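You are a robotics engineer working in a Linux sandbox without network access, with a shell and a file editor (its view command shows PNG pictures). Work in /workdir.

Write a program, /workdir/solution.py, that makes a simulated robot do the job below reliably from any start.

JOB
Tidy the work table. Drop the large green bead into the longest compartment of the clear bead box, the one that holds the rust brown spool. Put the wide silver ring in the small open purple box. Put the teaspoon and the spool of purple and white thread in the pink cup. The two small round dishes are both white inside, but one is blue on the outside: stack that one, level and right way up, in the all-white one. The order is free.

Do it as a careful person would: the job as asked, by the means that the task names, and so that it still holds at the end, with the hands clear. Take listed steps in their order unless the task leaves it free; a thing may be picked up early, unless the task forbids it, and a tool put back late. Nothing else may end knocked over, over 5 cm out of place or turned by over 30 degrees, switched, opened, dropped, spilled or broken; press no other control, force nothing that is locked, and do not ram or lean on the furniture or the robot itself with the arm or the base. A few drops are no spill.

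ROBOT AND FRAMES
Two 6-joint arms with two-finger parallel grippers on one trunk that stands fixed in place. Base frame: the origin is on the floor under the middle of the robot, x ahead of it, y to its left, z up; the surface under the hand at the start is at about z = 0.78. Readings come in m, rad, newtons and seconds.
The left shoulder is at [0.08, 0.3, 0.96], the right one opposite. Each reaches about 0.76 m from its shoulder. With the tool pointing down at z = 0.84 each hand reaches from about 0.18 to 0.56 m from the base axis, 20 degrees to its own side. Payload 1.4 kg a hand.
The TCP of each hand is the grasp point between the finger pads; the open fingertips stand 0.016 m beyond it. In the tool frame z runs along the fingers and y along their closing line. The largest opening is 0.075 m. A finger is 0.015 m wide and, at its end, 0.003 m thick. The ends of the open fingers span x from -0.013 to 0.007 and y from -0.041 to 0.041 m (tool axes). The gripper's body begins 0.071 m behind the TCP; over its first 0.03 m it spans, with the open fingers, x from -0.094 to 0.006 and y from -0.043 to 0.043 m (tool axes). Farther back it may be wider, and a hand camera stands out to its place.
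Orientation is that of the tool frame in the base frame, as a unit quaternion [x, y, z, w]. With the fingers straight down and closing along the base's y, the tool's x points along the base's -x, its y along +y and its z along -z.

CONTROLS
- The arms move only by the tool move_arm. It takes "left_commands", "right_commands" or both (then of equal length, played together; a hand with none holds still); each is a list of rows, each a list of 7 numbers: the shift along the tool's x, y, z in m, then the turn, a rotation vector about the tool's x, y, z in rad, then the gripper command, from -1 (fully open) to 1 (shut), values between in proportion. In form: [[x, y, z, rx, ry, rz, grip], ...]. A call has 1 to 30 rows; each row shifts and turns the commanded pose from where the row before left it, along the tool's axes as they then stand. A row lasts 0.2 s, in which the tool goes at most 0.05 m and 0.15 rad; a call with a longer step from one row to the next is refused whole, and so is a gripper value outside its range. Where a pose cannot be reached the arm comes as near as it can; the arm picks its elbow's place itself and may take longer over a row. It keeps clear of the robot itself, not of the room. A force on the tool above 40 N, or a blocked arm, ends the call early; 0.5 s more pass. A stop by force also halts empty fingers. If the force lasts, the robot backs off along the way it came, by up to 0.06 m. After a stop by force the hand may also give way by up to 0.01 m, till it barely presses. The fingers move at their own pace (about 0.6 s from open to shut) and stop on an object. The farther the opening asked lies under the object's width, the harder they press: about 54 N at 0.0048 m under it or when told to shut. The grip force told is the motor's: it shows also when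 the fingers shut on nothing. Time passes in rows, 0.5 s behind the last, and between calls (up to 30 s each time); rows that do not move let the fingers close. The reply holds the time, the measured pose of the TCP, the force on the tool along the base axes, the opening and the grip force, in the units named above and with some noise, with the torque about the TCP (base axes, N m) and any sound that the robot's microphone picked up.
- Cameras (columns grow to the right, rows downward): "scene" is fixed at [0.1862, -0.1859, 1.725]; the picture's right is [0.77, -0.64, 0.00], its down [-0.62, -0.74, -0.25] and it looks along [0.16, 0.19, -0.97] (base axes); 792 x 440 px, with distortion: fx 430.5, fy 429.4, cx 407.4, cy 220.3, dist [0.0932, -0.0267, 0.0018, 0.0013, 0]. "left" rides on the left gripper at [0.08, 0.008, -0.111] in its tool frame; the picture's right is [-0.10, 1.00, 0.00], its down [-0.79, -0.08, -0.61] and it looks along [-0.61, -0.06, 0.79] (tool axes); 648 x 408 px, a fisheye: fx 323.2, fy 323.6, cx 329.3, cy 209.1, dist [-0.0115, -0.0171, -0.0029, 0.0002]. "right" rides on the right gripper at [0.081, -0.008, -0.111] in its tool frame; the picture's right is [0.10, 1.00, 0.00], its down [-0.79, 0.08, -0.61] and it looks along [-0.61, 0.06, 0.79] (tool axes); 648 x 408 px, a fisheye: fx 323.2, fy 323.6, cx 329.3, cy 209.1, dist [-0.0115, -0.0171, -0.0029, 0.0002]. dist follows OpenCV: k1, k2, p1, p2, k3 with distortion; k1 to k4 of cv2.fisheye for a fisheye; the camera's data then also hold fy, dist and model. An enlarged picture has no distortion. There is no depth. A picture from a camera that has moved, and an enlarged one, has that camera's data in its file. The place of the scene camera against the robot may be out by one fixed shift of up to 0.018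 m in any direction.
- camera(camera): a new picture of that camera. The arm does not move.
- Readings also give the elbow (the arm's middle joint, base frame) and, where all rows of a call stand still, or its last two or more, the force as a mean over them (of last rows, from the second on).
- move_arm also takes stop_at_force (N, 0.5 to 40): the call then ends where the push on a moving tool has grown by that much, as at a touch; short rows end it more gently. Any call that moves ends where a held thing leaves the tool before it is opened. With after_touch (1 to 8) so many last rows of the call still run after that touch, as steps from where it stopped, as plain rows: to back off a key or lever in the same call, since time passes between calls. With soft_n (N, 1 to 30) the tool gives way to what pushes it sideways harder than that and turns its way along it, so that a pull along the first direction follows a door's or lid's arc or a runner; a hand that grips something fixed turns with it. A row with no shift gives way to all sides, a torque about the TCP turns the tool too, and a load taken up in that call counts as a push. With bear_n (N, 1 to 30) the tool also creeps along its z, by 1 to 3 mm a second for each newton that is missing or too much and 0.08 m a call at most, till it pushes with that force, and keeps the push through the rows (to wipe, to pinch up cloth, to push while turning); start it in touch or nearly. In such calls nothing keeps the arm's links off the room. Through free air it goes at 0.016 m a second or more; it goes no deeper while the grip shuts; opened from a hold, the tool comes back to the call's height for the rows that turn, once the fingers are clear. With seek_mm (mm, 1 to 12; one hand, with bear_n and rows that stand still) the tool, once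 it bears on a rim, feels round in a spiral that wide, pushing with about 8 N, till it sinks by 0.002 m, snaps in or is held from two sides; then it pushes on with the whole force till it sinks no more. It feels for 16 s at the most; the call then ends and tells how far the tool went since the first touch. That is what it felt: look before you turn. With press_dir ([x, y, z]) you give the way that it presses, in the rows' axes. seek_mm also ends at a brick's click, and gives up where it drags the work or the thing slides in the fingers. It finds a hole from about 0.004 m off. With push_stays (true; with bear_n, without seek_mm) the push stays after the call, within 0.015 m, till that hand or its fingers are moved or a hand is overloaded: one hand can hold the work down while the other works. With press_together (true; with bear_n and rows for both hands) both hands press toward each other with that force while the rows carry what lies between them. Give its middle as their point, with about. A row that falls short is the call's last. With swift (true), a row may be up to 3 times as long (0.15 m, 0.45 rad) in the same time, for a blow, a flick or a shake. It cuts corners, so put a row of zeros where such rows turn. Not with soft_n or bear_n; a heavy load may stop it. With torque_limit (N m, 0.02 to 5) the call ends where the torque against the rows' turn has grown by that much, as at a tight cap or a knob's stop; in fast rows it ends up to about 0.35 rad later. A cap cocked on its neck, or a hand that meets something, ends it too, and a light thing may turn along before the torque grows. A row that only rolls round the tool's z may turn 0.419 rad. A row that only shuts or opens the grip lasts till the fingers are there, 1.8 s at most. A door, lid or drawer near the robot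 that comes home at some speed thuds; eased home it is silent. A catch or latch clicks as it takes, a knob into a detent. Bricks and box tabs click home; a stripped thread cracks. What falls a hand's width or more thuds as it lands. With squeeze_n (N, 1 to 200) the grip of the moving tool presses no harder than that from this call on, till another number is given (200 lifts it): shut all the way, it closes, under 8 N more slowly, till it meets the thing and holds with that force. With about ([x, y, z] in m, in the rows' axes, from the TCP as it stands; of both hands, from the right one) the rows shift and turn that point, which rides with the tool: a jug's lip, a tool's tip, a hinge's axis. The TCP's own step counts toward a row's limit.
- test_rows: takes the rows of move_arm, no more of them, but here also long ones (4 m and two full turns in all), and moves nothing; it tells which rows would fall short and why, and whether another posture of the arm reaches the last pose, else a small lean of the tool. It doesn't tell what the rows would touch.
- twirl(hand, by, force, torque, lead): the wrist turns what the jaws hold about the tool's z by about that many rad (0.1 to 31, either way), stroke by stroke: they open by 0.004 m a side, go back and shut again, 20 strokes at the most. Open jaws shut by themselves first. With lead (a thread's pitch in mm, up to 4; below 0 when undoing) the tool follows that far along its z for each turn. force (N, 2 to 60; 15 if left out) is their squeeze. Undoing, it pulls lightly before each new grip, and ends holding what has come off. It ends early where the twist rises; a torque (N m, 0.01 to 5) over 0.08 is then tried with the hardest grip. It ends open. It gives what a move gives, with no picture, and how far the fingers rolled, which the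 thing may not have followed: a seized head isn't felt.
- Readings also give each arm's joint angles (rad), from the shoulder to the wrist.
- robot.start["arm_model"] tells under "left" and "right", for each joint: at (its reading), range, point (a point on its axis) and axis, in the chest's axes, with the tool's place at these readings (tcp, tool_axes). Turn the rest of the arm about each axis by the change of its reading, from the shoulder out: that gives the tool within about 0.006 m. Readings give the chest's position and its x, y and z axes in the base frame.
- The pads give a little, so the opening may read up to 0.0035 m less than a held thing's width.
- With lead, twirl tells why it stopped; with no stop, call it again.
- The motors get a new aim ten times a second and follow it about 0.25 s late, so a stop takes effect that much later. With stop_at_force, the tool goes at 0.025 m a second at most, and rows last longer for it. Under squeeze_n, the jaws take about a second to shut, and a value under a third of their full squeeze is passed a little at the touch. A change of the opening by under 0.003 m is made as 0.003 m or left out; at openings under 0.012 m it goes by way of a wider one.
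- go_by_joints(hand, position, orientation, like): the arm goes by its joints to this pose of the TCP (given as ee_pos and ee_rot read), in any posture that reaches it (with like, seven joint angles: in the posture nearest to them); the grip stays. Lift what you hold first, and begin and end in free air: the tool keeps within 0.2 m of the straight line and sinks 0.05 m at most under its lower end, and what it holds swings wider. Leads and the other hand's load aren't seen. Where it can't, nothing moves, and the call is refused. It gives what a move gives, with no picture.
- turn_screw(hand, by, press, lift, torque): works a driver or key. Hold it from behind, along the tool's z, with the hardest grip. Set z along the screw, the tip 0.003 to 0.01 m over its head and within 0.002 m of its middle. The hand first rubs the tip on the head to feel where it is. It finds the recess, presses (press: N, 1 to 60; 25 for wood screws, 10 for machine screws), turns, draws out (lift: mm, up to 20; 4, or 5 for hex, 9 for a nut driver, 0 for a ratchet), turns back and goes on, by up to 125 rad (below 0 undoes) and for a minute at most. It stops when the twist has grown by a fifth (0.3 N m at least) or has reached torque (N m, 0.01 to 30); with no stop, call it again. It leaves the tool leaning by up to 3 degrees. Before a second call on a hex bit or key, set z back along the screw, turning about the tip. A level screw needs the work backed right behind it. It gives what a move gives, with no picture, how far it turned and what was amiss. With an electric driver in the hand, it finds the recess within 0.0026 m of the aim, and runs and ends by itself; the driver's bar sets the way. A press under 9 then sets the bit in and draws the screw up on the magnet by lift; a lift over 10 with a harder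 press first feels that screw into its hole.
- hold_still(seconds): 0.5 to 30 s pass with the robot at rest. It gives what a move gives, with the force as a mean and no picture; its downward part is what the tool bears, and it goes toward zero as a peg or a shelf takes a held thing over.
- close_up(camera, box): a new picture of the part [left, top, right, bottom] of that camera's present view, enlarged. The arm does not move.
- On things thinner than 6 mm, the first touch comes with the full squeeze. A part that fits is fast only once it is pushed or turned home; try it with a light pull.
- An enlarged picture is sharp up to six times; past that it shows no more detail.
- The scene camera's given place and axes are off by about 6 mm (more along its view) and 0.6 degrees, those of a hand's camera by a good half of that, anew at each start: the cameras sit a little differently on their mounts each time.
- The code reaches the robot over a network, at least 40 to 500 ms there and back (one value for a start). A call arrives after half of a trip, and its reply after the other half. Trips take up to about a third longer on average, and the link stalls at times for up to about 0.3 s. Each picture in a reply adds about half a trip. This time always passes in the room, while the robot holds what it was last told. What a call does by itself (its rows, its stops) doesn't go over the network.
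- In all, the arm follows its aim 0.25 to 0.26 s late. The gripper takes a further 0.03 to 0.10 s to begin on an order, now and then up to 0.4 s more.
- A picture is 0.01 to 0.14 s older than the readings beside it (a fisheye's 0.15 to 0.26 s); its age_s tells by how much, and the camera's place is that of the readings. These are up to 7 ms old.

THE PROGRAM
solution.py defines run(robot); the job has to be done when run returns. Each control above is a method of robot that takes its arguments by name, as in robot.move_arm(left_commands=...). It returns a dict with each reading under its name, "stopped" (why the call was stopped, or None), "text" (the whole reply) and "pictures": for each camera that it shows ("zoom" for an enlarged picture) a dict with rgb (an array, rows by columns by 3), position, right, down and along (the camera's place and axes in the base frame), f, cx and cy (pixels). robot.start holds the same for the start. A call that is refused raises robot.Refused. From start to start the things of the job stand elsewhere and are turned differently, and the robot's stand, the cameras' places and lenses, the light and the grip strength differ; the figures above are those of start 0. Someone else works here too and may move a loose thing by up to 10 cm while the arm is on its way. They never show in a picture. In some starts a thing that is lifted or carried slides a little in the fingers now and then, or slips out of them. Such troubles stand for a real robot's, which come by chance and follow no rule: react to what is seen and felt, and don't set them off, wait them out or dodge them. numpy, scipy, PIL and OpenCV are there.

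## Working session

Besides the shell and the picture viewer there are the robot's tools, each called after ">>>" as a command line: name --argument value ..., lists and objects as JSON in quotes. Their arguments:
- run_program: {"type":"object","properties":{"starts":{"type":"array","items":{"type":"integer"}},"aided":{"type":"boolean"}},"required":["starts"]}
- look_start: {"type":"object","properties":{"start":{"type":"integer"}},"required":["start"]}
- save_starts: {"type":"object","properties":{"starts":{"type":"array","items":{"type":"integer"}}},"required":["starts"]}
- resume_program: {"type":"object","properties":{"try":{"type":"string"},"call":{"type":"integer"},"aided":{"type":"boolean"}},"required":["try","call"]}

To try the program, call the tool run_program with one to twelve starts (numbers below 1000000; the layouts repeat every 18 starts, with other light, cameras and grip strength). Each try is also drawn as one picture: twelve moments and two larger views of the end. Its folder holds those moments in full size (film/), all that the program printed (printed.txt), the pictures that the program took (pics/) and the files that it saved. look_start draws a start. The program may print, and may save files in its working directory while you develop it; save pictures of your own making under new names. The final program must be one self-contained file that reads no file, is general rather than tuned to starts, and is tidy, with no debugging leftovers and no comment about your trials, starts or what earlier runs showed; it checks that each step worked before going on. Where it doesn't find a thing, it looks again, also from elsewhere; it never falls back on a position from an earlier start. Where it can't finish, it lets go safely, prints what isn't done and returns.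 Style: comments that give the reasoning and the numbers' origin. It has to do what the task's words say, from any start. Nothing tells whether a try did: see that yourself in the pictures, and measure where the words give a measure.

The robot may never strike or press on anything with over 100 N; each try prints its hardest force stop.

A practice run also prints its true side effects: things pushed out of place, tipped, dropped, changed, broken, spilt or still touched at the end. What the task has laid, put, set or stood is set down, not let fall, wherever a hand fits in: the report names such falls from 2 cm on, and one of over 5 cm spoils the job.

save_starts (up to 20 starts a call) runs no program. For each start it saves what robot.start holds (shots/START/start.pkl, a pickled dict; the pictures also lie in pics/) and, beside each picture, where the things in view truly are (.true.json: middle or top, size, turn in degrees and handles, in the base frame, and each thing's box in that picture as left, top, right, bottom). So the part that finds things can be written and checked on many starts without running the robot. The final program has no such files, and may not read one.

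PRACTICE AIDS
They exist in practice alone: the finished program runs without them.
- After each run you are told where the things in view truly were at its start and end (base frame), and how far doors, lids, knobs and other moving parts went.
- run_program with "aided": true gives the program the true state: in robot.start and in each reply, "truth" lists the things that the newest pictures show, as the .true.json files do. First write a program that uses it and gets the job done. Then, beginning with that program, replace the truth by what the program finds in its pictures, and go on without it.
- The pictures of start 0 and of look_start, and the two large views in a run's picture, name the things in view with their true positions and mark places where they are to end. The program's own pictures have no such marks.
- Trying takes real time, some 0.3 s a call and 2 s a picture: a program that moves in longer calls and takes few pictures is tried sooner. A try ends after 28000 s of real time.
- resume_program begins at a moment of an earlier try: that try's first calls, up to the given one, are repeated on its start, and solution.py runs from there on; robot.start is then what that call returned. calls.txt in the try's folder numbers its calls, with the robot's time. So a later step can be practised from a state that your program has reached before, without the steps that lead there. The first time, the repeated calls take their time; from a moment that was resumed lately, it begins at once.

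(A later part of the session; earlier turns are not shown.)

```bash
cd /workdir && cat dev/full.py dev/log.py build.sh tv.sh show.py off.py ed.py; ls runs
```

```text
TRACE = open('trace.txt', 'w')
NAMES={'large green ceramic bead':'bead','wide silver ring':'ring','flat bracelet box':'purple box','long cell of the bead box':'bead box','bead spoon':'spoon','weighing cup':'cup','spool of purple and white waxed thread':'spool','dish for finished pieces':'blue dish','trinket dish':'white dish'}
DEV = {}
def tr(*a):
    R = DEV['R']; t = next((l[3]['t'] for l in LOG[::-1] if l[0] != 'note' and 't' in l[3]), 0)
    pics = sum(l[0] == 'camera' for l in LOG)
    print('%3d p%d %5.1f' % (R.n, pics, t), *a, file=TRACE, flush=True)
def mm(v): return '(' + ' '.join('%.1f' % (1000 * x) for x in v) + ')'
def vs_truth(th):
    T = {NAMES.get(k): v for k, v in DEV['R'].truth.items()}
    p = th.at(np.array([0, CELL_Y, 0])) if th.name == 'bead box' else th.middle
    s = '%s %s c%.2f s%.2f' % (th.name, p.round(3), th.contrast, th.seen)
    if th.name in T:
        t = T[th.name]; P = th.shape.period
        s += ' err' + mm(p - np.array(t.get('centre') or t['top']))
        if P: s += ' %.0f' % np.degrees((heading_of(th.axes[:, 0]) - rad(t['yaw']) + P / 2) % P - P / 2)
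    return s
def wrap_fn(owner, name, after=None, before=None):
    f = owner[name] if isinstance(owner, dict) else getattr(owner, name)
    def g(*a, **k):
        if before: before(*a, **k)
        t0 = time.process_time()
        try: r = f(*a, **k)
        except Setback as e:
            if not getattr(e, 'told', 0): tr('SETBACK in', name, e); e.told = 1
            raise
        DEV['dt'] = time.process_time() - t0
        if after: after(r, *a, **k)
        return r
    if isinstance(owner, dict): owner[name] = g
    else: setattr(owner, name, g)
def posetext(tcp, axes):
    z = axes[:, 2]
    return '%s h%d t%d camz%+.0f' % (tcp.round(3), np.degrees(heading_of(z)), np.degrees(np.arccos(np.clip(-z[2], -1, 1))), 1000 * (axes @ CAMERA_SEAT)[2])
def snap(bench):
    return dict(things={n: (t.position, t.axes) for n, t in bench.things.items()},
                held={a.name: (a.held.name, a.held.position, a.held.axes) for a in bench.arms if a.held})
def after_survey(r, b):
    for th in b.things.values(): tr('survey', vs_truth(th))
    pickle.dump(dict(cal=[(a.offsets, a.mount, a.kin.shift) for a in b.arms], slabs=[s and vars(s) for s in (b.mat, b.scale)], clutter=b.clutter.astype(np.float32), **snap(b)), open('bench.pkl', 'wb'))
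G = globals()
wrap_fn(Bench, '__init__', lambda r, b, robot: DEV.update(B=b))
wrap_fn(Bench, 'survey', after_survey)
wrap_fn(Bench, 'follow_up', lambda r, b, n, *a, **k: tr('follow_up', r, vs_truth(b.things[n]) if n in b.things else n))
wrap_fn(Bench, 'find_again', None, lambda b, n, *a: tr('find_again', n))
wrap_fn(Bench, 'travel')
wrap_fn(Arm, 'look', lambda r, a: a.grain and (note('play', r.play), tr('  look', a.name[0], mm(a.pose[0] - a.kin.pose(a.read_angles + a.offsets)[0]))), lambda a: note('state', snap(DEV['B'])))
wrap_fn(Arm, 'settle', lambda r, a, *x, **k: tr('  settle', a.name[0], mm(r), 'lead', mm(a.command[0] - a.kin.pose(a.aim)[0]), 'rot', np.degrees(turn_between(a.kin.pose(a.read_angles)[1], a.kin.pose(a.aim)[1])).round(1), 'z%.4f' % a.pose[0][2], 'F', np.round(a.readings[a.name + '_ft_force'])))
wrap_fn(Arm, 'set_opening', lambda r, a, *x, **k: tr('  opening', a.name[0], x, a.opening, a.readings[a.name + '_grip_force'], a.pose[0].round(4)))
wrap_fn(G, 'plan_grasp', lambda r, b, j, *a: tr('GRASP', j.name, r[0].name, posetext(r[1].tcps, r[1].axes), 'cpu%.0f' % DEV['dt']))
def after_place(r, b, arm, j, held, *a):
    if arm.held is held and r[1] is not None:
        th = held.out_of(r[1].tcps, r[1].axes)
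        tr('PLACE', j.name, '%.0f' % r[0], posetext(r[1].tcps, r[1].axes), 'low%.3f' % th.at(th.shape.points)[:, 2].min(), 'held', mm(held.middle), held.axes[:, 0].round(2), held.axes[:, 2].round(2), 'c%.2f' % held.contrast, 'open', arm.opening, vs_truth(arm.carried()).split('err')[-1])
wrap_fn(G, 'plan_place', after_place)
wrap_fn(G, 'is_done', lambda r, b, j: tr('DONE', j.name, r, vs_truth(b.things[j.name]) if j.name in b.things else ''))
for n_ in ('take', 'put'): wrap_fn(G, n_)
_run = run
def run(robot):
    def body(R):
        DEV['R'] = R; _run(R)
    dev_run(robot, body)

def DEVLOOK(bench, arm, job):
    arm.look()
    if len(job.slides): bench.look(bench.other(arm))
    tr('RELEASE', vs_truth(arm.carried()), 'tilt', DEV['R'].truth.get({v: k for k, v in NAMES.items()}[job.name], {}).get('tilt'))
wrap_fn(Bench, 'notice_changes', lambda r, b, *a: [tr('NOTICED', vs_truth(t)) for n, t in b.things.items() if t is not DEV['nb'].get(n)], lambda b, *a: DEV.update(nb=dict(b.things)))


# ---- development only
import pickle, time, traceback
LOG = []
class Logged:
    def __init__(s, robot):
        s._r = robot; s.start = robot.start; s.Refused = robot.Refused; s.n = 0; s.truth = {}
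        s.note_truth(robot.start)
        LOG.append(('start', 0, {}, s.strip(robot.start)))
    def note_truth(s, r):
        t = r.get('truth')
        if t:
            for k in (t['things'] if isinstance(t, dict) and 'things' in t else t):
                if isinstance(k, dict): s.truth[k['name']] = k
    def strip(s, r):
        d = {k: v for k, v in r.items() if k not in ('pictures',)}
        d['pictures'] = {c: {k: v for k, v in p.items() if k != 'rgb'} for c, p in r.get('pictures', {}).items()}
        return d
    def __getattr__(s, name):
        f = getattr(s._r, name)
        def call(**kw):
            r = f(**kw); s.n += 1; s.note_truth(r)
            LOG.append((name, s.n, kw, s.strip(r)))
            return r
        return call
def note(*a):
    LOG.append(('note', 0, {}, a))
def dev_run(robot, body):
    R = Logged(robot); t0 = time.process_time()
    try: body(R)
    except Exception: print(traceback.format_exc()[-900:])
    finally:
        pickle.dump(LOG, open('log.pkl', 'wb')); print('calls', R.n, 'cpu %.0f' % (time.process_time() - t0))
#!/bin/bash
# usage: build.sh [dev tail]   -> solution.py
cd /workdir
cat src/a_base.py src/b_view.py $(ls src/[c-j]_*.py 2>/dev/null) > solution.py
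if [ -n "$1" ]; then cat dev/log.py "$@" >> solution.py; fi
python3 -m py_compile solution.py && wc -l solution.py
#!/bin/bash
# tv.sh run [from] [to]  compact trace
f=$(ls runs/$1*/trace.txt | head -1)
sed -n "/${2:-GRASP}/,/${3:-zzzz}/p" $f | grep -v -E "  settle|  look|  opening . \(0.0[1-7]" | cut -c1-${W:-190}
"""show.py run out-cols k k k[:colour] ..."""
exec(open('off.py').read())
d=glob.glob('runs/'+sys.argv[1]+'*')[0]; ks=[a.split(':') for a in sys.argv[3:]]
B,V=replay(d,0,[int(k[0]) for k in ks]); ims=[]
for k in ks:
    v=V[int(k[0])]
    if len(k)==1: ims.append(draw(v,[*v.things.values(),*v.held.values()]))
    elif k[1]=='raw': ims.append(bgr(v))
    elif k[1]=='c': ims.append(classpic(v))
    else: ims.append(cv2.cvtColor((np.clip(v.colour(k[1]),0,1)*v.clear*255).astype(np.uint8),cv2.COLOR_GRAY2BGR))
mont(ims,int(sys.argv[2]),'v/s.png',1 if int(sys.argv[2])<3 else 0.75,sys.argv[3:])
"""offline: load a logged run and rebuild arms/views"""
import pickle, glob, sys, time, cv2, numpy as np
from mont import mont
def source():
    return ''.join(open(f).read() for f in sorted(glob.glob('/workdir/src/[a-j]_*.py')))
exec(compile(source(),'sol','exec'))
NAMES={'large green ceramic bead':'bead','wide silver ring':'ring','flat bracelet box':'box','long cell of the bead box':'cell','bead spoon':'spoon','weighing cup':'cup','spool of purple and white waxed thread':'spool','dish for finished pieces':'blue','trinket dish':'white'}
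class Fake:
    class Refused(Exception): pass
    def __init__(s,st): s.start=st
def truth_of(r):
    t=r.get('truth') or []
    if isinstance(t,dict): t=t.get('things',t)
    return {NAMES.get(k['name'],k['name']):k for k in t}
def load_run(d,limit=None):
    log=pickle.load(open(d+'/log.pkl','rb')); rd=dict(log[0][3]); rb=Fake(log[0][3])
    arms={n:Arm(rb,n,rd) for n in('left','right')}; views=[]; T=truth_of(log[0][3])
    files=sorted(f for f in glob.glob(d+'/pics/*.png') if not f.split('/')[-1].startswith('000') and not f.endswith('scene.png') and not f.endswith('zoom.png'))
    k=0
    for name,n,kw,r in log[1:]:
        if name=='note': continue
        if name=='camera':
            c=kw['camera']
            if c=='scene': continue
            p=dict(r['pictures'][c]); p['rgb']=cv2.imread(files[k])[...,::-1].copy()
            v=View(arms[c],p); v.file=files[k]; v.n=n; k+=1; T.update(truth_of(r)); v.truth=dict(T); views.append(v)
            if limit and k>=limit: break
        elif name in('move_arm','hold_still'): rd.update(r)
    return log,list(arms.values()),views,T
def pos(t): return np.array(t.get('centre') or t['top'])
def bgr(v): return np.ascontiguousarray(v.rgb[...,::-1])

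def calibrated(d):
    import os
    log,arms,views,T=load_run(d,22); f=d+'/cal.pkl'
    if not os.path.exists(f):
        calibrate(arms,views); pickle.dump(([(a.offsets,a.mount,a.kin.shift) for a in arms],[v.play for v in views]),open(f,'wb'))
    A,P=pickle.load(open(f,'rb'))
    for a,x in zip(arms,A): a.offsets,a.mount,a.kin.shift=x
    for v,p in zip(views,P): v.play=p; v.place()
    return log,arms,views,T
PAL=dict(wood=(60,110,140),white=(255,255,255),green=(0,255,0),pink=(190,160,255),mat=(160,0,160),rust=(0,60,255),purple=(200,0,80),thread=(255,200,0),navy=(255,0,0),yellow=(0,255,255),black=(40,40,40))
def classpic(v):
    return (np.clip(sum(v.colour(k)[...,None]*np.float32(c) for k,c in PAL.items()),0,255)*v.clear[...,None]).astype(np.uint8)

TN={'bead':'bead','ring':'ring','purple box':'box','cup':'cup','spool':'spool','spoon':'spoon','white dish':'white','blue dish':'blue','bead box':'cell'}
def err(th,T):
    t=T[TN[th.name]]; p=th.at(np.array([0,CELL_Y,0])) if th.name=='bead box' else th.middle
    e=(p-pos(t))*1000; e[2]=(th.position[2]-(t['foot_top_z'][0] if 'foot_top_z' in t else .784))*1000
    P=th.shape.period; dy=np.degrees((heading_of(th.axes[:,0])-rad(t['yaw'])+P/2)%P-P/2) if P else 0
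    return '(%.1f %.1f %.1f|%.0f c%.2f s%.2f)'%(*e,dy,th.contrast,th.seen)
def draw(v,things,im=None):
    im=bgr(v) if im is None else im
    for th in things:
        for c in th.shape.layers:
            for s_,o in th.outlines(v,c): cv2.polylines(im,[np.round(o*8).astype(np.int32)],True,(0,0,255),1,cv2.LINE_AA,3)
    return im

def bench_of(d):
    log,arms,views,T=calibrated(d); B=Bench(arms[0].robot); B.arms=arms
    for a in arms:
        q=posture(a,*PARKED); a.aim=q-a.zeros; a.readings[a.name+'_joint angles']=np.insert(a.aim,2,0)
    B.take_stock(views)
    return B,views,T
def clutter_pic(B):
    h=(B.clutter<0).sum(2); im=cv2.applyColorMap((h*20).clip(0,255).astype(np.uint8),cv2.COLORMAP_JET); im[h==0]=255
    im=cv2.resize(im,None,fx=6,fy=6,interpolation=cv2.INTER_NEAREST)
    for th in B.things.values():
        p=(th.at(th.shape.points)[:,:2]-REACH_LOW)/VOXEL*6+3; cv2.polylines(im,[cv2.convexHull(p[:,::-1].astype(np.int32))],True,(0,0,0))
    return im

def replay(d,first=22,only=None):
    """bench with the run's calibration; views[k] (k = picture number p) carry .things/.held/.truth as they were"""
    log=pickle.load(open(d+'/log.pkl','rb')); S=pickle.load(open(d+'/bench.pkl','rb')); B=Bench(Fake(log[0][3])); rd=B.arms[0].readings
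    arms={a.name:a for a in B.arms}
    for a,x in zip(B.arms,S['cal']): a.offsets,a.mount,a.kin.shift=x
    B.mat,B.scale=[mkslab(x) for x in S.get('slabs',(None,None))]; B.clutter=S['clutter']; B.things={n:Thing(n,*v) for n,v in S['things'].items()}
    files=sorted(f for f in glob.glob(d+'/pics/*.png') if not f.split('/')[-1].startswith('000') and not f.endswith('scene.png') and not f.endswith('zoom.png'))
    k=0; views={}; T=truth_of(log[0][3]); st=None
    for name,n,kw,r in log[1:]:
        if name=='note':
            if r[0]=='state': st=r[1]
            if r[0]=='play' and k in views:
                v=views[k]; v.play=r[1]; v.place(); v.arm.play=r[1]; v.held={x[0]:Thing(*x).out_of(*arms[a].pose) for a,x in st['held'].items()}
            if r[0]=='play': arms[c].play=r[1]
        elif name=='camera':
            c=kw['camera']; T.update(truth_of(r)); k+=1
            if (k>first and (only is None or k in only)) or arms[c].wood is None:
                p=dict(r['pictures'][c]); p['rgb']=cv2.imread(files[k-1])[...,::-1].copy()
                v=View(arms[c],p); v.file=files[k-1]; v.n=n; v.k=k; v.truth=dict(T)
                v.things={n:Thing(n,*x) for n,x in st['things'].items()}
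                v.held={x[0]:Thing(*x).out_of(*arms[a].pose) for a,x in st['held'].items()}
                v.held_own={x[0]:(arms[a],arms[a].pose,Thing(*x)) for a,x in st['held'].items()}
                v.readings=dict(rd)
                if k>first: views[k]=v
        elif name in('move_arm','hold_still'): rd.update(r)
    return B,views
def crop(im,c,h=100,s=2):
    x,y=map(int,c); im=cv2.copyMakeBorder(im,h,h,h,h,0); x=min(max(x,0),im.shape[1]-2*h); y=min(max(y,0),im.shape[0]-2*h)
    return cv2.resize(im[y:y+2*h,x:x+2*h],None,fx=s,fy=s,interpolation=cv2.INTER_CUBIC)

def mkslab(x):
    if x is None: return None
    s=Slab.__new__(Slab); s.__dict__.update(x); return s
def sub(f,a,b,n=1):
    f='/workdir/'+f; s=open(f).read(); assert s.count(a)==n,(f,a,s.count(a)); open(f,'w').write(s.replace(a,b))
def between(f,a,b,new):
    f='/workdir/'+f; s=open(f).read(); i=s.index(a); j=s.index(b,i) if b else len(s); open(f,'w').write(s[:i]+new+s[j:])
002_start0
003_start15
004_start10
004_start15
004_start2
007_start0
007_start2
007_start7
007_start9
008_start0
009_start0
010_start12
010_start16
010_start2
010_start7
```

```bash
cd /workdir && head -12 runs/010_start7/trace.txt | cut -c1-150; ./tv.sh 010_start7 | head -130
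```

```text
 48 p22  86.0 survey cup [0.422 0.039 0.818] c0.91 s1.00 err(-1.2 -0.1 -0.5)
 48 p22  86.0 survey purple box [0.499 0.207 0.793] c0.87 s1.00 err(-1.0 1.0 0.0) -0
 48 p22  86.0 survey bead box [0.759 0.201 0.784] c0.65 s1.00 err(-0.9 0.9 -2.0) -0
 48 p22  86.0 survey bead [0.591 0.144 0.787] c0.90 s1.00 err(-1.0 0.2 0.0)
 48 p22  86.0 survey spool [ 0.535 -0.048  0.799] c0.85 s1.00 err(-1.7 -0.1 0.0) 1
 48 p22  86.0 survey blue dish [ 0.757 -0.084  0.826] c0.92 s1.00 err(-0.9 0.6 12.4)
 48 p22  86.0 survey white dish [ 0.496 -0.233  0.792] c0.89 s1.00 err(-1.4 -0.8 0.0)
 48 p22  86.0 survey spoon [0.362 0.227 0.787] c0.64 s1.00 err(-1.8 1.4 0.2) 0
 48 p22  86.0 survey ring [0.514 0.291 0.784] c0.73 s1.00 err(-1.0 1.0 1.5)
 48 p22  86.0 GRASP bead left [0.586 0.145 0.798] h-14 t24 camz+69 cpu3
 49 p22 117.3   opening l (0.036,) 0.036 0.0 [0.2502 0.514  0.9834]
 51 p23 121.3   look l (-1.1 0.0 -0.4)
 48 p22  86.0 GRASP bead left [0.586 0.145 0.798] h-14 t24 camz+69 cpu3
 51 p23 121.3 follow_up True bead [0.551 0.115 0.787] c0.97 s1.00 err(12.9 11.0 0.0)
 52 p23 126.2 GRASP bead left [0.548 0.119 0.798] h-59 t23 camz+69 cpu4
 55 p24 135.3 follow_up True bead [0.521 0.092 0.787] c0.98 s1.00 err(-1.0 -0.2 0.0)
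 56 p24 140.4 GRASP bead left [0.518 0.093 0.798] h-30 t12 camz+92 cpu5
 59 p25 149.8 follow_up True bead [0.521 0.092 0.787] c0.98 s1.00 err(-1.1 0.4 0.0)
 66 p26 158.2 follow_up True bead [0.521 0.092 0.787] c0.96 s1.00 err(-1.1 0.2 0.0)
 74 p26 169.4   opening l (0.0, 25) 0.0169 23.1 [0.5184 0.0938 0.7973]
 75 p26 171.5 PLACE bead -17 [0.749 0.138 0.843] h-14 t62 camz-2 low0.830 held (-1.1 -0.0 10.8) [-0.85  0.5   0.18] [-0.21  0.   -0.98] c0.00 open 0.0169 (0.2 0.5 0.6)
 80 p27 178.8 follow_up False bead box [0.759 0.201 0.784] c0.65 s1.00 err(-0.9 0.9 -2.0) -0
 80 p27 178.8 find_again bead box
 91 p32 203.0 SETBACK in find_again the bead box is nowhere to be seen
 98 p32 221.7 find_again bead
103 p34 233.2 follow_up True bead [0.523 0.097 0.79 ] c0.96 s1.00 err(-2.4 -0.3 3.0)
104 p34 238.3 GRASP bead left [0.52  0.098 0.801] h-30 t12 camz+92 cpu4
107 p35 247.7 follow_up True bead [0.523 0.098 0.79 ] c0.98 s1.00 err(-2.5 1.2 3.0)
114 p36 255.9 follow_up True bead [0.522 0.098 0.79 ] c0.97 s1.00 err(-3.3 1.5 3.0)
122 p36 267.1   opening l (0.0, 25) 0.0171 23.1 [0.5187 0.1007 0.7989]
123 p36 269.4 PLACE bead -17 [0.75  0.137 0.842] h-14 t62 camz-2 low0.830 held (-1.4 0.0 9.3) [-0.85  0.5   0.18] [-0.21 -0.   -0.98] c0.00 open 0.0171 (-2.7 1.9 5.3)
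128 p37 276.6 follow_up False bead box [0.759 0.201 0.784] c0.65 s1.00 err(-0.9 0.9 -2.0) -0
128 p37 276.6 find_again bead box
139 p42 300.9 SETBACK in find_again the bead box is nowhere to be seen
146 p42 320.2 find_again bead
151 p44 332.8 follow_up True bead [0.528 0.103 0.795] c0.75 s1.00 err(-1.7 2.2 8.0)
152 p44 337.9 GRASP bead left [0.523 0.105 0.806] h-14 t24 camz+69 cpu4
155 p45 347.2 follow_up True bead [0.523 0.103 0.795] c0.96 s1.00 err(-7.2 1.9 8.0)
161 p46 354.5 follow_up True bead [0.52  0.103 0.795] c0.91 s1.00 err(-9.6 2.4 8.0)
167 p46 363.4   opening l (0.0, 25) 0.016 21.9 [0.515  0.1046 0.8042]
168 p46 365.5 PLACE bead -17 [0.749 0.138 0.843] h-14 t62 camz-2 low0.830 held (-1.0 -0.0 10.5) [-0.88  0.27  0.38] [-0.4  -0.01 -0.92] c0.00 open 0.016 (-10.5 3.3 8.3)
173 p47 372.4 follow_up False bead box [0.759 0.201 0.784] c0.65 s1.00 err(-0.9 0.9 -2.0) -0
173 p47 372.4 find_again bead box
184 p52 396.5 SETBACK in find_again the bead box is nowhere to be seen
191 p52 414.7 find_again bead
196 p54 426.9 follow_up True bead [0.531 0.105 0.796] c0.69 s1.00 err(-1.4 3.5 9.1)
197 p54 432.4 GRASP bead left [0.531 0.11  0.807] h-90 t23 camz+69 cpu4
200 p55 442.5 follow_up True bead [0.532 0.109 0.796] c0.92 s1.00 err(-0.3 8.1 9.1)
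206 p56 449.6 follow_up True bead [0.532 0.112 0.796] c0.83 s1.00 err(-0.2 10.9 9.1)
213 p56 460.2   opening l (0.0, 25) 0.0 11.2 [0.5319 0.1167 0.8096]
213 p56 460.2 SETBACK in take the bead is not in the fingers
216 p56 468.2 GRASP ring left [0.514 0.294 0.797] h-90 t11 camz+92 cpu4
219 p57 477.6 follow_up True ring [0.514 0.29  0.784] c0.76 s1.00 err(-1.1 0.1 1.5)
226 p58 485.9 follow_up True ring [0.514 0.29  0.784] c0.75 s1.00 err(-1.1 0.1 1.5)
232 p58 494.8   opening l (0.0, 25) 0.0277 22.8 [0.5128 0.2937 0.7973]
233 p58 496.9 PLACE ring -4 [0.499 0.207 0.806] h0 t0 camz+111 low0.788 held (-0.2 -0.0 13.1) [-0.  1.  0.] [-0.21  0.   -0.98] c0.00 open 0.0277 (-1.1 0.6 3.0)
237 p59 503.8 follow_up True purple box [0.5   0.208 0.793] c0.89 s0.90 err(-0.5 1.5 0.0) 0
237 p59 503.8 PLACE ring -4 [0.499 0.207 0.806] h0 t0 camz+111 low0.788 held (-0.2 -0.0 13.1) [-0.  1.  0.] [-0.21  0.   -0.98] c0.00 open 0.0268 (-0.3 1.2 2.4)
249 p60 518.9 RELEASE ring [0.499 0.207 0.793] c0.00 s0.00 err(-0.1 2.0 2.7) tilt 11
255 p62 530.3 follow_up True purple box [0.499 0.207 0.793] c0.88 s1.00 err(-1.0 1.1 0.0) -0
255 p62 530.3 DONE ring True ring [0.497 0.206 0.788] c0.65 s1.00 err(-2.1 0.5 1.5)
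256 p62 534.8 GRASP blue dish right [ 0.703 -0.102  0.828] h22 t48 camz+74 cpu0
259 p63 540.8 follow_up True blue dish [ 0.758 -0.085  0.826] c0.95 s0.97 err(0.2 -0.3 12.4)
266 p64 549.4 follow_up True blue dish [ 0.762 -0.086  0.826] c0.84 s0.88 err(1.7 1.1 12.4)
273 p64 559.0   opening r (0.0, 45) 0.0001 0.1 [ 0.7064 -0.1038  0.8374]
273 p64 559.0 SETBACK in take the blue dish is not in the fingers
275 p64 562.2 find_again blue dish
280 p66 579.7 follow_up True blue dish [ 0.726 -0.095  0.826] c0.93 s1.00 err(-0.4 0.0 12.4)
281 p66 585.2 GRASP blue dish right [ 0.672 -0.113  0.828] h22 t48 camz+74 cpu0
284 p67 590.3 follow_up True blue dish [ 0.727 -0.095  0.826] c0.91 s0.98 err(1.3 0.3 12.4)
291 p68 598.6 follow_up True blue dish [ 0.728 -0.099  0.826] c0.88 s0.85 err(1.5 -0.4 12.4)
298 p68 607.9   opening r (0.0, 45) 0.0 39.1 [ 0.674  -0.1168  0.8291]
298 p68 607.9 SETBACK in take the blue dish is not in the fingers
300 p68 611.2 find_again blue dish
305 p70 628.3 follow_up True blue dish [ 0.726 -0.1    0.826] c0.94 s1.00 err(-0.2 0.1 12.4)
306 p70 633.9 GRASP blue dish right [ 0.67  -0.111  0.828] h15 t47 camz+74 cpu0
309 p71 639.0 follow_up True blue dish [ 0.727 -0.1    0.826] c0.86 s0.98 err(1.3 -0.2 12.4)
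316 p72 647.5 follow_up True blue dish [ 0.726 -0.103  0.826] c0.89 s0.86 err(0.0 -0.4 12.4)
324 p72 658.3   opening r (0.0, 45) 0.0109 44.4 [ 0.6703 -0.1146  0.8275]
325 p72 660.2 PLACE blue dish 6 [ 0.439 -0.229  0.819] h0 t47 camz+74 low0.818 held (-4.0 37.0 42.7) [-0.26  0.65  0.72] [-0.    0.74 -0.67] c0.00 open 0.0109 (-3.8 -0.5 14.6)
331 p74 672.0 follow_up True white dish [ 0.496 -0.232  0.792] c0.68 s1.00 err(-1.4 -0.4 0.0)
331 p74 672.0 PLACE blue dish 5 [ 0.439 -0.228  0.819] h0 t47 camz+74 low0.818 held (-4.0 37.0 42.7) [-0.26  0.65  0.72] [-0.    0.74 -0.67] c0.00 open 0.0109 (-5.2 2.0 13.7)
340 p76 682.6 RELEASE blue dish [ 0.495 -0.232  0.821] c0.00 s0.00 err(-5.9 2.9 13.6) tilt 2
342 p76 688.1 SETBACK in travel the right arm finds no clear way
342 p76 688.1 find_again blue dish
348 p78 705.0 follow_up False blue dish [ 0.499 -0.232  0.825] c0.00 s0.00 err(-3.4 2.5 21.7)
350 p79 708.8 follow_up False blue dish [ 0.499 -0.232  0.825] c0.00 s0.00 err(-3.4 2.5 21.7)
362 p84 737.1 GRASP blue dish left [0.758 0.407 0.809] h22 t48 camz+74 cpu0
365 p85 742.1 follow_up True blue dish [0.818 0.426 0.808] c0.61 s0.99 err(316.0 659.8 5.0)
366 p85 746.9 GRASP blue dish left [0.767 0.4   0.809] h22 t48 camz+74 cpu0
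369 p86 751.6 follow_up True blue dish [0.824 0.424 0.808] c0.59 s0.96 err(321.7 658.1 5.0)
375 p87 759.0 follow_up True blue dish [0.824 0.42  0.808] c0.53 s0.89 err(321.5 654.2 5.0)
380 p87 766.4   opening l (0.0, 45) 0.0 0.0 [0.7741 0.3961 0.8114]
380 p87 766.4 SETBACK in take the blue dish is not in the fingers
383 p87 773.6 GRASP spool left [ 0.511 -0.03   0.806] h-36 t24 camz+67 cpu0
386 p88 779.5 follow_up True spool [ 0.535 -0.048  0.799] c0.84 s1.00 err(-1.7 -0.1 0.0) 0
392 p89 786.7 follow_up True spool [ 0.539 -0.051  0.799] c0.82 s0.75 err(1.8 -3.2 0.0) 0
397 p89 794.7   opening l (0.0, 25) 0.0377 23.6 [ 0.514  -0.0336  0.8052]
398 p89 797.0 PLACE spool -15 [0.416 0.036 0.886] h29 t65 camz+119 low0.810 held (-24.7 0.0 18.3) [ 0.91  0.   -0.42] [-0.42  0.   -0.91] c0.00 open 0.0377 (2.2 -2.0 1.3) -1
399 p89 800.0 SETBACK in travel the left arm was stopped: stopped in row 5 (left hand): the held thing left the tool; the commanded pose is now the measured one
400 p89 801.4 find_again spool
405 p91 814.4 follow_up False spool [ 0.52  -0.026  0.799] c0.00 s0.00 err(-0.4 15.8 -26.0) -40
407 p92 818.7 follow_up False spool [ 0.52  -0.026  0.799] c0.00 s0.00 err(-0.4 15.8 -26.0) -40
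429 p102 866.3 SETBACK in find_again the spool is nowhere to be seen
429 p102 866.3 find_again spool
434 p104 880.3 follow_up False spool [ 0.52  -0.026  0.799] c0.00 s0.00 err(-0.4 15.8 -26.0) -40
436 p105 884.4 follow_up False spool [ 0.52  -0.026  0.799] c0.00 s0.00 err(-0.4 15.8 -26.0) -40
458 p115 932.1 SETBACK in find_again the spool is nowhere to be seen
458 p115 932.1 find_again spool
463 p117 946.1 follow_up False spool [ 0.52  -0.026  0.799] c0.00 s0.00 err(-0.4 15.8 -26.0) -40
465 p118 950.2 follow_up False spool [ 0.52  -0.026  0.799] c0.00 s0.00 err(-0.4 15.8 -26.0) -40
487 p128 997.8 SETBACK in find_again the spool is nowhere to be seen
488 p128 1003.1 GRASP spoon left [0.363 0.209 0.796] h94 t9 camz+123 cpu1
491 p129 1009.4 follow_up True spoon [0.362 0.227 0.787] c0.70 s1.00 err(-2.0 1.4 0.2) -0
495 p130 1014.3 follow_up True spoon [0.362 0.227 0.787] c0.56 s1.00 err(-2.1 1.4 0.2) -0
500 p130 1022.4   opening l (0.0, 25) 0.0064 44.9 [0.3611 0.2101 0.7989]
501 p130 1024.5 PLACE spoon 1 [0.414 0.011 0.883] h-105 t65 camz-26 low0.796 held (15.7 0.0 14.5) [ 0.98 -0.    0.17] [ 0.17  0.   -0.98] c0.00 open 0.0063 (-2.7 3.5 2.0) 1
505 p132 1033.3 NOTICED spool [ 0.545 -0.048  0.799] c0.67 s1.00 err(25.3 -5.9 -26.0) -52
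505 p132 1033.3 follow_up True cup [0.421 0.039 0.818] c0.94 s1.00 err(-2.4 0.2 -0.5)
505 p132 1033.3 PLACE spoon -4 [0.425 0.056 0.883] h-105 t65 camz-26 low0.796 held (15.7 0.0 14.5) [ 0.98 -0.    0.17] [ 0.17  0.   -0.98] c0.00 open 0.0063 (0.2 0.2 2.8) -0
506 p132 1038.6 PLACE spoon 1 [0.413 0.012 0.883] h-105 t65 camz-26 low0.796 held (15.7 0.0 14.5) [ 0.98 -0.    0.17] [ 0.17  0.   -0.98] c0.00 open 0.0063 (0.1 0.2 3.0) 0
522 p134 1058.0 RELEASE spoon [0.414 0.004 0.864] c0.00 s0.00 err(-0.8 -0.7 2.1) 1 tilt 80
528 p136 1070.5 follow_up True cup [0.407 0.011 0.818] c0.64 s0.93 err(-0.5 4.7 2.5)
530 p137 1075.5 follow_up True cup [0.405 0.004 0.818] c0.53 s1.00 err(-2.8 -2.2 2.5)
530 p137 1075.5 DONE spoon True spoon [ 0.4   -0.002  0.86 ] c0.43 s0.44 err(-0.2 31.5 70.9) -36
```

```bash
cd /workdir && ls runs/010_start7 runs/010_start7/film; cat runs/010_start7/printed.txt
```

```text
runs/010_start7:
bench.pkl
calls.txt
film
film.png
log.pkl
pics
printed.txt
solution.py
trace.txt

runs/010_start7/film:
00_0s.png
01_41s.png
02_67s.png
03_146s.png
04_186s.png
05_265s.png
06_338s.png
07_473s.png
08_590s.png
09_826s.png
10_971s.png
11_1081s.png
Setback: the bead box is nowhere to be seen.
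Setback: the bead box is nowhere to be seen.
Setback: the bead box is nowhere to be seen.
Setback: the bead is not in the fingers.
Setback: the blue dish is not in the fingers.
Setback: the blue dish is not in the fingers.
Setback: the right arm finds no clear way.
Setback: the blue dish is not in the fingers.
Setback: the left arm was stopped: stopped in row 5 (left hand): the held thing left the tool; the commanded pose is now the measured one.
Setback: the spool is nowhere to be seen.
Setback: the spool is nowhere to be seen.
Setback: the spool is nowhere to be seen.
Not done: ['bead', 'blue dish', 'spool']
calls 531 cpu 176
```

```bash
cd /workdir && python3 show.py 010_start7 3 27 28 29 35 46 63 64 67 68
```

```text
(no output)
```

View /workdir/v/s.png

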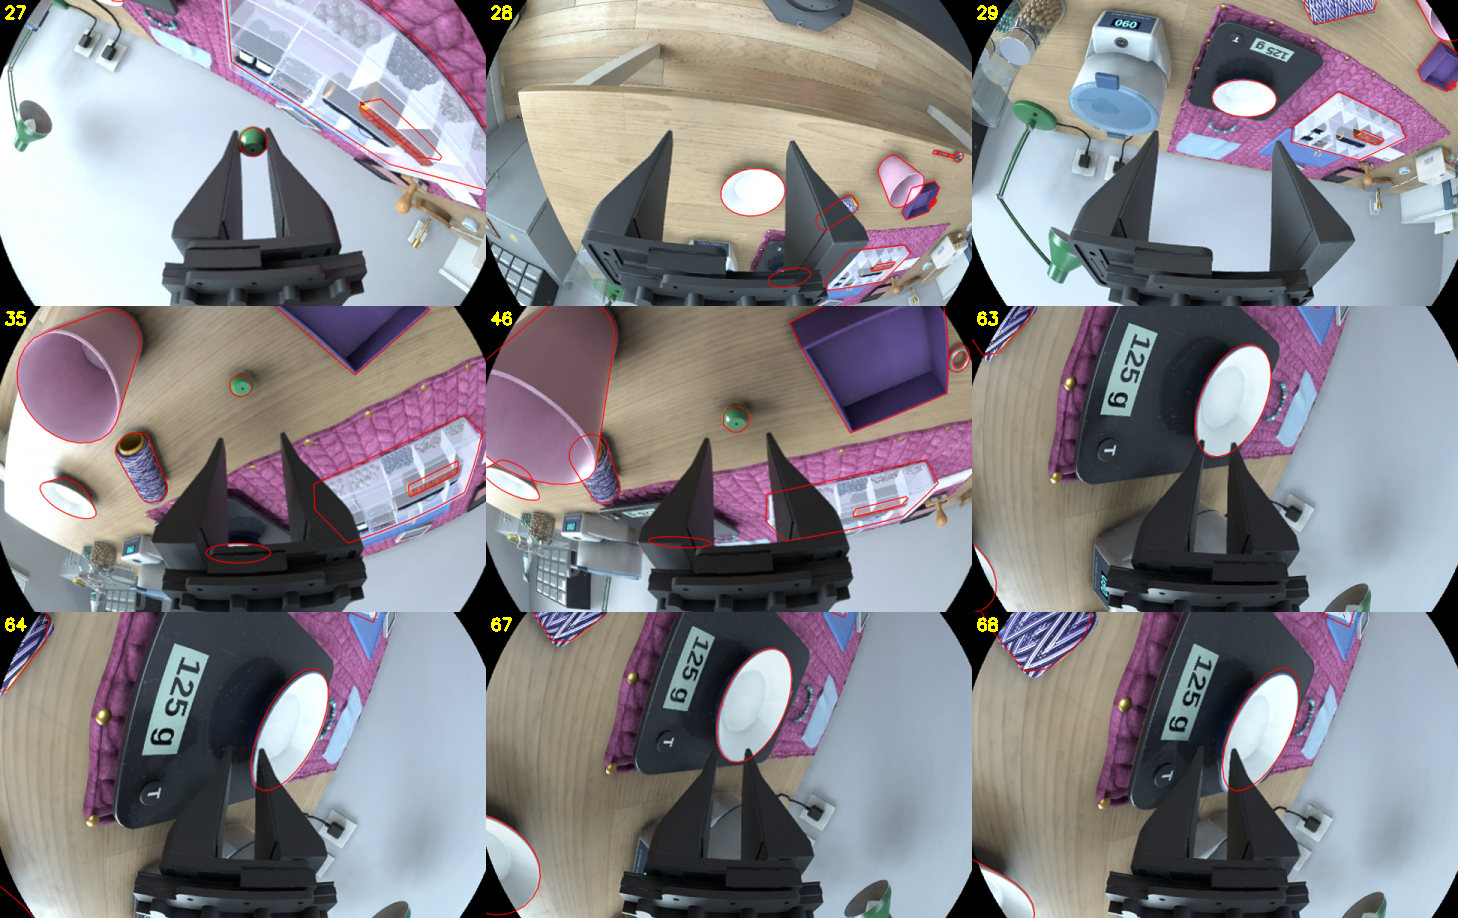

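```bash
cd /workdir && sed -n '/GRASP blue dish right \[ 0.703/,/RELEASE blue/p' runs/010_start7/trace.txt | cut -c1-170
```

```text
256 p62 534.8 GRASP blue dish right [ 0.703 -0.102  0.828] h22 t48 camz+74 cpu0
257 p62 536.2   opening r (0.017,) 0.0166 0.1 [ 0.2625 -0.5112  0.979 ]
259 p63 540.8   look r (-1.4 -2.5 -0.7)
259 p63 540.8 follow_up True blue dish [ 0.758 -0.085  0.826] c0.95 s0.97 err(0.2 -0.3 12.4)
265 p63 549.4   settle r (1.9 -0.1 3.4) lead (-11.4 1.0 13.6) rot [ 0.4 -1.   0. ] z0.8378 F [ 2.  0. -1.]
266 p64 549.4   look r (-1.1 -3.3 -2.1)
266 p64 549.4 follow_up True blue dish [ 0.762 -0.086  0.826] c0.84 s0.88 err(1.7 1.1 12.4)
270 p64 555.4   settle r (0.5 -0.7 -7.8) lead (-18.2 -0.8 -1.4) rot [-0.3  0.2 -0.1] z0.8403 F [-1.  0.  1.]
272 p64 557.8   settle r (-0.4 -0.8 -14.6) lead (-18.6 -0.6 -5.4) rot [-0.3  0.8 -0.2] z0.8421 F [-6. -2.  3.]
273 p64 559.0   opening r (0.0, 45) 0.0001 0.1 [ 0.7064 -0.1038  0.8374]
273 p64 559.0 SETBACK in take the blue dish is not in the fingers
274 p64 560.1   opening r (0.017,) 0.017 0.1 [ 0.7069 -0.1037  0.8379]
275 p64 562.2 find_again blue dish
278 p65 572.0   look r (-2.6 0.2 -7.2)
280 p66 579.7   look r (-2.4 1.0 -3.9)
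280 p66 579.7 follow_up True blue dish [ 0.726 -0.095  0.826] c0.93 s1.00 err(-0.4 0.0 12.4)
281 p66 585.2 GRASP blue dish right [ 0.672 -0.113  0.828] h22 t48 camz+74 cpu0
282 p66 586.1   opening r (0.017,) 0.0171 0.1 [ 0.2636 -0.5106  0.9768]
284 p67 590.3   look r (-1.5 -2.2 -0.5)
284 p67 590.3 follow_up True blue dish [ 0.727 -0.095  0.826] c0.91 s0.98 err(1.3 0.3 12.4)
290 p67 598.6   settle r (0.9 0.5 2.9) lead (-13.7 0.3 8.2) rot [ 0.  -0.9  0.2] z0.8382 F [ 4.  1. -2.]
291 p68 598.6   look r (-1.4 -3.2 -1.8)
291 p68 598.6 follow_up True blue dish [ 0.728 -0.099  0.826] c0.88 s0.85 err(1.5 -0.4 12.4)
295 p68 604.4   settle r (-0.9 -1.5 -8.5) lead (-17.0 -2.0 -6.8) rot [-0.1  0.7 -0.1] z0.8410 F [-5.  0.  2.]
297 p68 606.8   settle r (-0.7 -0.6 -4.7) lead (-16.3 -1.9 -10.8) rot [-0.1  0.3 -0.2] z0.8322 F [-6. -1.  3.]
298 p68 607.9   opening r (0.0, 45) 0.0 39.1 [ 0.674  -0.1168  0.8291]
298 p68 607.9 SETBACK in take the blue dish is not in the fingers
299 p68 609.1   opening r (0.017,) 0.0169 0.0 [ 0.6765 -0.1164  0.8319]
300 p68 611.2 find_again blue dish
303 p69 620.5   look r (-1.4 0.1 -2.5)
305 p70 628.3   look r (-2.1 0.3 -4.1)
305 p70 628.3 follow_up True blue dish [ 0.726 -0.1    0.826] c0.94 s1.00 err(-0.2 0.1 12.4)
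306 p70 633.9 GRASP blue dish right [ 0.67  -0.111  0.828] h15 t47 camz+74 cpu0
307 p70 634.9   opening r (0.017,) 0.017 0.0 [ 0.2619 -0.5105  0.9787]
309 p71 639.0   look r (-1.7 -1.9 -0.2)
309 p71 639.0 follow_up True blue dish [ 0.727 -0.1    0.826] c0.86 s0.98 err(1.3 -0.2 12.4)
315 p71 647.5   settle r (1.9 -0.2 2.7) lead (-13.2 -0.1 9.6) rot [ 0.2 -0.9 -0.1] z0.8385 F [ 3.  0. -3.]
316 p72 647.5   look r (-1.1 -3.3 -2.8)
316 p72 647.5 follow_up True blue dish [ 0.726 -0.103  0.826] c0.89 s0.86 err(0.0 -0.4 12.4)
320 p72 653.5   settle r (0.9 -0.1 -4.5) lead (-18.0 -3.2 -5.4) rot [-0.1  0.2 -0.1] z0.8371 F [-0.  0.  2.]
323 p72 657.1   settle r (0.5 -0.0 0.1) lead (-14.0 -2.1 -4.4) rot [ 0.2 -0.3 -0.2] z0.8276 F [-0.  0.  1.]
324 p72 658.3   opening r (0.0, 45) 0.0109 44.4 [ 0.6703 -0.1146  0.8275]
325 p72 660.2 PLACE blue dish 6 [ 0.439 -0.229  0.819] h0 t47 camz+74 low0.818 held (-4.0 37.0 42.7) [-0.26  0.65  0.72] [-0.    0.74 -0.67] c0.00 open 0.0109 (-3.8 -0.5 
328 p72 665.8   settle r (-1.3 0.1 -0.8) lead (-6.3 0.3 14.1) rot [ 0.  -0.6  0.1] z0.8700 F [ 3.  0. -2.]
329 p73 665.8   look r (-2.3 -1.2 -0.8)
331 p74 672.0   look l (0.4 2.6 -3.3)
331 p74 672.0 follow_up True white dish [ 0.496 -0.232  0.792] c0.68 s1.00 err(-1.4 -0.4 0.0)
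331 p74 672.0 PLACE blue dish 5 [ 0.439 -0.228  0.819] h0 t47 camz+74 low0.818 held (-4.0 37.0 42.7) [-0.26  0.65  0.72] [-0.    0.74 -0.67] c0.00 open 0.0109 (-5.2 2.0 1
333 p74 675.5   settle r (-0.2 -0.2 -1.8) lead (-6.7 0.7 12.6) rot [ 0.1 -0.2 -0. ] z0.8709 F [2. 0. 1.]
335 p74 678.4   settle r (-0.3 -0.2 -1.3) lead (-7.2 0.5 10.1) rot [ 0.1  0.2 -0. ] z0.8503 F [-1. -0.  1.]
337 p74 681.3   settle r (0.5 -0.2 -0.3) lead (-8.0 0.2 8.5) rot [ 0.2  0.2 -0. ] z0.8293 F [ 0. -0.  1.]
338 p74 682.6   settle r (0.6 -0.1 -1.4) lead (-8.0 0.2 8.5) rot [-0.   0.4  0. ] z0.8204 F [1. 0. 2.]
339 p75 682.6   look r (-2.4 -1.1 0.5)
340 p76 682.6   look l (0.1 2.6 -3.2)
340 p76 682.6 RELEASE blue dish [ 0.495 -0.232  0.821] c0.00 s0.00 err(-5.9 2.9 13.6) tilt 2
```

```bash
cd /workdir && head -12 runs/010_start12/trace.txt | cut -c1-150; ./tv.sh 010_start12 | head -130
```

```text
 48 p22  79.0 survey cup [ 0.407 -0.094  0.818] c0.90 s1.00 err(-0.2 -1.9 -0.5)
 48 p22  79.0 survey purple box [0.354 0.166 0.793] c0.87 s1.00 err(-0.6 -1.6 0.0) -1
 48 p22  79.0 survey bead box [0.609 0.1   0.784] c0.80 s0.99 err(-0.9 0.4 -2.0) 0
 48 p22  79.0 survey bead [0.45  0.17  0.787] c0.97 s1.00 err(-1.4 -0.8 0.0)
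 48 p22  79.0 survey spool [ 0.279 -0.035  0.799] c0.87 s1.00 err(-0.4 -1.9 0.0) 0
 48 p22  79.0 survey blue dish [ 0.607 -0.186  0.828] c0.91 s1.00 err(-1.0 -1.0 13.5)
 48 p22  79.0 survey white dish [ 0.369 -0.382  0.792] c0.90 s1.00 err(0.2 -0.2 0.0)
 48 p22  79.0 survey spoon [0.37  0.056 0.787] c0.67 s1.00 err(-1.5 -0.5 0.2) -1
 48 p22  79.0 survey ring [0.321 0.246 0.784] c0.67 s1.00 err(-1.7 -1.4 1.5)
 48 p22  79.0 GRASP bead left [0.451 0.172 0.797] h0 t0 camz+111 cpu14
 49 p22 110.0   opening l (0.036,) 0.0361 0.0 [0.2452 0.5049 0.9781]
 51 p23 115.0   look l (-0.7 1.5 1.1)
 48 p22  79.0 GRASP bead left [0.451 0.172 0.797] h0 t0 camz+111 cpu14
 51 p23 115.0 follow_up True bead [0.45  0.17  0.787] c0.95 s1.00 err(-1.3 -1.1 0.0)
 56 p24 120.6 follow_up True bead [0.449 0.17  0.787] c0.97 s1.00 err(-1.6 -0.8 0.0)
 63 p24 129.8   opening l (0.0, 25) 0.0171 22.3 [0.4551 0.1712 0.8   ]
 64 p24 131.8 PLACE bead -6 [0.602 0.041 0.817] h-45 t34 camz+58 low0.798 held (-2.2 0.0 13.0) [0.5  0.87 0.  ] [ 0.  0. -1.] c0.00 open 0.0171 (-1.2 1.7 1.0)
 69 p25 141.7 follow_up True bead box [0.609 0.1   0.784] c0.80 s0.99 err(-0.9 0.4 -2.0) 0
 69 p25 141.7 PLACE bead -7 [0.602 0.041 0.817] h-45 t34 camz+58 low0.798 held (-2.2 0.0 13.0) [0.5  0.87 0.  ] [ 0.  0. -1.] c0.00 open 0.0171 (-3.2 1.4 4.3)
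 85 p26 160.7 RELEASE bead [0.612 0.033 0.805] c0.00 s0.00 err(-1.8 -3.1 1.9) tilt 34
 91 p28 171.9 follow_up True bead box [0.609 0.1   0.784] c0.80 s0.99 err(0.1 0.4 -2.0) 0
 91 p28 171.9 DONE bead True bead [0.62  0.03  0.793] c0.94 s0.70 err(0.3 -0.1 0.0)
 92 p28 176.8 GRASP ring left [0.319 0.248 0.797] h-45 t12 camz+92 cpu5
 95 p29 185.9 follow_up True ring [0.322 0.245 0.784] c0.79 s1.00 err(-1.2 -1.6 1.5)
101 p30 192.5 follow_up True ring [0.322 0.246 0.784] c0.78 s1.00 err(-1.4 -1.4 1.5)
106 p30 199.7   opening l (0.0, 25) 0.0277 21.8 [0.3202 0.248  0.7976]
107 p30 201.9 PLACE ring -4 [0.354 0.166 0.806] h0 t0 camz+111 low0.788 held (-0.1 -0.0 13.4) [-0.69  0.71  0.15] [-0.21 -0.   -0.98] c0.00 open 0.0277 (-0.8 -1.0 2.2)
111 p31 206.9 follow_up True purple box [0.355 0.167 0.793] c0.85 s0.90 err(-0.2 -1.0 0.0) 1
111 p31 206.9 PLACE ring -4 [0.355 0.167 0.806] h0 t0 camz+111 low0.788 held (-0.1 -0.0 13.4) [-0.69  0.71  0.15] [-0.21 -0.   -0.98] c0.00 open 0.0277 (0.2 -0.9 2.0)
120 p32 217.6 RELEASE ring [0.356 0.167 0.794] c0.00 s0.00 err(0.7 -1.7 1.5) tilt 12
126 p34 227.7 follow_up True purple box [0.354 0.168 0.793] c0.86 s1.00 err(-1.2 -0.4 0.0) -1
126 p34 227.7 DONE ring True ring [0.354 0.168 0.788] c0.64 s1.00 err(-1.5 -0.8 1.5)
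127 p34 231.9 GRASP blue dish right [ 0.553 -0.204  0.829] h22 t48 camz+74 cpu0
130 p35 237.0 follow_up True blue dish [ 0.607 -0.186  0.828] c0.94 s0.95 err(-0.9 -1.0 13.5)
134 p36 241.3 follow_up True blue dish [ 0.608 -0.185  0.828] c0.86 s0.87 err(0.3 0.5 13.5)
137 p36 245.3   opening r (0.0, 45) 0.0099 43.5 [ 0.556  -0.2028  0.8281]
138 p36 247.2 PLACE blue dish 6 [ 0.332 -0.425  0.819] h52 t48 camz+74 low0.818 held (-4.0 37.4 42.3) [-0.38  0.62  0.69] [-0.    0.74 -0.67] c0.00 open 0.0099 (1.2 -1.8 13.1)
143 p38 260.2 follow_up True white dish [ 0.369 -0.383  0.792] c0.91 s0.92 err(-0.1 -1.5 0.0)
143 p38 260.2 PLACE blue dish 4 [ 0.337 -0.436  0.821] h60 t41 camz+89 low0.818 held (2.7 44.9 42.5) [-0.19  0.75  0.63] [ 0.07  0.65 -0.75] c0.00 open 0.0099 (-2.3 3.5 19.3)
153 p40 271.7 RELEASE blue dish [ 0.371 -0.382  0.821] c0.00 s0.00 err(-0.3 3.7 16.4) tilt 3
159 p42 281.4 DONE blue dish True blue dish [ 0.37  -0.388  0.816] c0.92 s1.00 err(-1.5 -2.0 12.5)
161 p42 290.4 GRASP spool right [ 0.261 -0.02   0.806] h-61 t22 camz+130 cpu1
164 p43 298.1 follow_up True spool [ 0.278 -0.034  0.799] c0.83 s1.00 err(-0.7 -1.0 0.0) 1
171 p44 304.7 follow_up True spool [ 0.278 -0.034  0.799] c0.80 s1.00 err(-0.6 -1.1 0.0) 0
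176 p44 312.5   opening r (0.0, 25) 0.0 0.1 [ 0.2609 -0.0201  0.8366]
176 p44 312.5 SETBACK in take the spool is not in the fingers
178 p44 316.1 find_again spool
183 p46 328.7 follow_up True spool [ 0.271 -0.046  0.799] c0.89 s0.96 err(-0.3 -2.1 0.0) -0
184 p46 333.1 GRASP spool right [ 0.253 -0.031  0.805] h-78 t27 camz+124 cpu0
187 p47 340.5 follow_up True spool [ 0.27  -0.045  0.799] c0.82 s0.94 err(-0.7 -1.4 0.0) -1
191 p48 345.5 follow_up True spool [ 0.27  -0.045  0.799] c0.82 s0.97 err(-1.2 -1.1 0.0) -1
198 p48 355.9   opening r (0.0, 25) 0.0 0.0 [ 0.2624 -0.0311  0.8344]
198 p48 355.9 SETBACK in take the spool is not in the fingers
200 p48 359.1 find_again spool
205 p50 366.1 follow_up False spool [ 0.27  -0.045  0.799] c0.82 s0.97 err(5.8 8.9 0.0) -1
207 p51 368.3 follow_up False spool [ 0.27  -0.045  0.799] c0.82 s0.97 err(5.8 8.9 0.0) -1
219 p56 388.2 SETBACK in plan_grasp no hand can take the spool to its place from where it lies
219 p56 388.2 find_again spool
223 p58 391.2 follow_up False spool [0.553 0.56  0.799] c0.55 s0.77 err(289.5 613.5 0.0) -82
225 p59 393.2 follow_up False spool [0.553 0.56  0.799] c0.55 s0.77 err(289.5 613.5 0.0) -82
236 p64 410.6 GRASP spool right [ 0.271 -0.079  0.806] h122 t34 camz+137 cpu1
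239 p65 414.3 follow_up True spool [ 0.264 -0.055  0.799] c0.85 s0.76 err(-0.3 -0.8 0.0) -0
240 p65 416.4 GRASP spool right [ 0.292 -0.077  0.805] h108 t31 camz+63 cpu0
243 p66 418.8 follow_up False spool [ 0.264 -0.055  0.799] c0.85 s0.76 err(-0.3 -0.8 0.0) -0
243 p66 418.8 find_again spool
248 p68 424.0 follow_up False spool [ 0.264 -0.055  0.799] c0.85 s0.76 err(-0.3 -0.8 0.0) -0
250 p69 426.2 follow_up True spool [ 0.267 -0.051  0.799] c0.61 s0.44 err(3.1 3.4 0.0) 17
251 p69 428.0 SETBACK in plan_grasp no hand can take the spool to its place from where it lies
251 p69 428.0 SETBACK in plan_grasp no hand can take the spoon to its place from where it lies
251 p69 428.0 find_again spoon
255 p71 432.7 follow_up True spoon [0.371 0.055 0.787] c0.84 s0.48 err(-1.5 -2.2 0.2) -2
256 p71 435.1 SETBACK in plan_grasp no hand can take the spoon to its place from where it lies
256 p71 435.1 find_again spoon
260 p73 439.8 follow_up False spoon [0.371 0.055 0.787] c0.84 s0.48 err(-1.5 -2.2 0.2) -2
262 p74 441.6 follow_up False spoon [0.371 0.055 0.787] c0.84 s0.48 err(-1.5 -2.2 0.2) -2
274 p79 464.1 GRASP spoon left [0.249 0.115 0.795] h-99 t38 camz+38 cpu0
276 p79 467.3 SETBACK in travel the left arm was stopped: stopped in row 6 (left hand): the force on the tool passed its limit at 40 N (the readings are from after the stop); the commanded p
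276 p79 467.3 find_again spoon
281 p81 477.2 follow_up True spoon [0.371 0.056 0.787] c0.81 s0.97 err(-1.3 -0.6 0.2) -1
282 p81 481.9 GRASP spoon left [0.388 0.059 0.796] h-171 t9 camz+123 cpu0
285 p82 486.9 follow_up True spoon [0.371 0.056 0.787] c0.69 s1.00 err(-0.7 -0.6 0.2) -0
290 p83 492.2 follow_up True spoon [0.37  0.056 0.787] c0.55 s0.94 err(-1.5 -0.9 0.2) -1
296 p83 500.5   opening l (0.0, 25) 0.0065 29.3 [0.3879 0.059  0.7973]
297 p83 502.5 PLACE spoon 1 [ 0.398 -0.11   0.884] h-119 t75 camz-49 low0.796 held (15.9 -0.0 13.1) [ 0.98 -0.    0.17] [ 0.17  0.   -0.98] c0.00 open 0.0065 (-2.4 -1.4 1.9) -1
301 p85 509.2 follow_up False cup [ 0.407 -0.094  0.818] c0.91 s1.00 err(-0.2 -1.9 -0.5)
301 p85 509.2 find_again cup
307 p87 520.6 follow_up False cup [ 0.407 -0.094  0.818] c0.91 s1.00 err(-0.2 -1.9 -0.5)
309 p88 522.3 follow_up False cup [ 0.407 -0.094  0.818] c0.91 s1.00 err(-0.2 -1.9 -0.5)
319 p93 535.2 SETBACK in find_again the cup is nowhere to be seen
```

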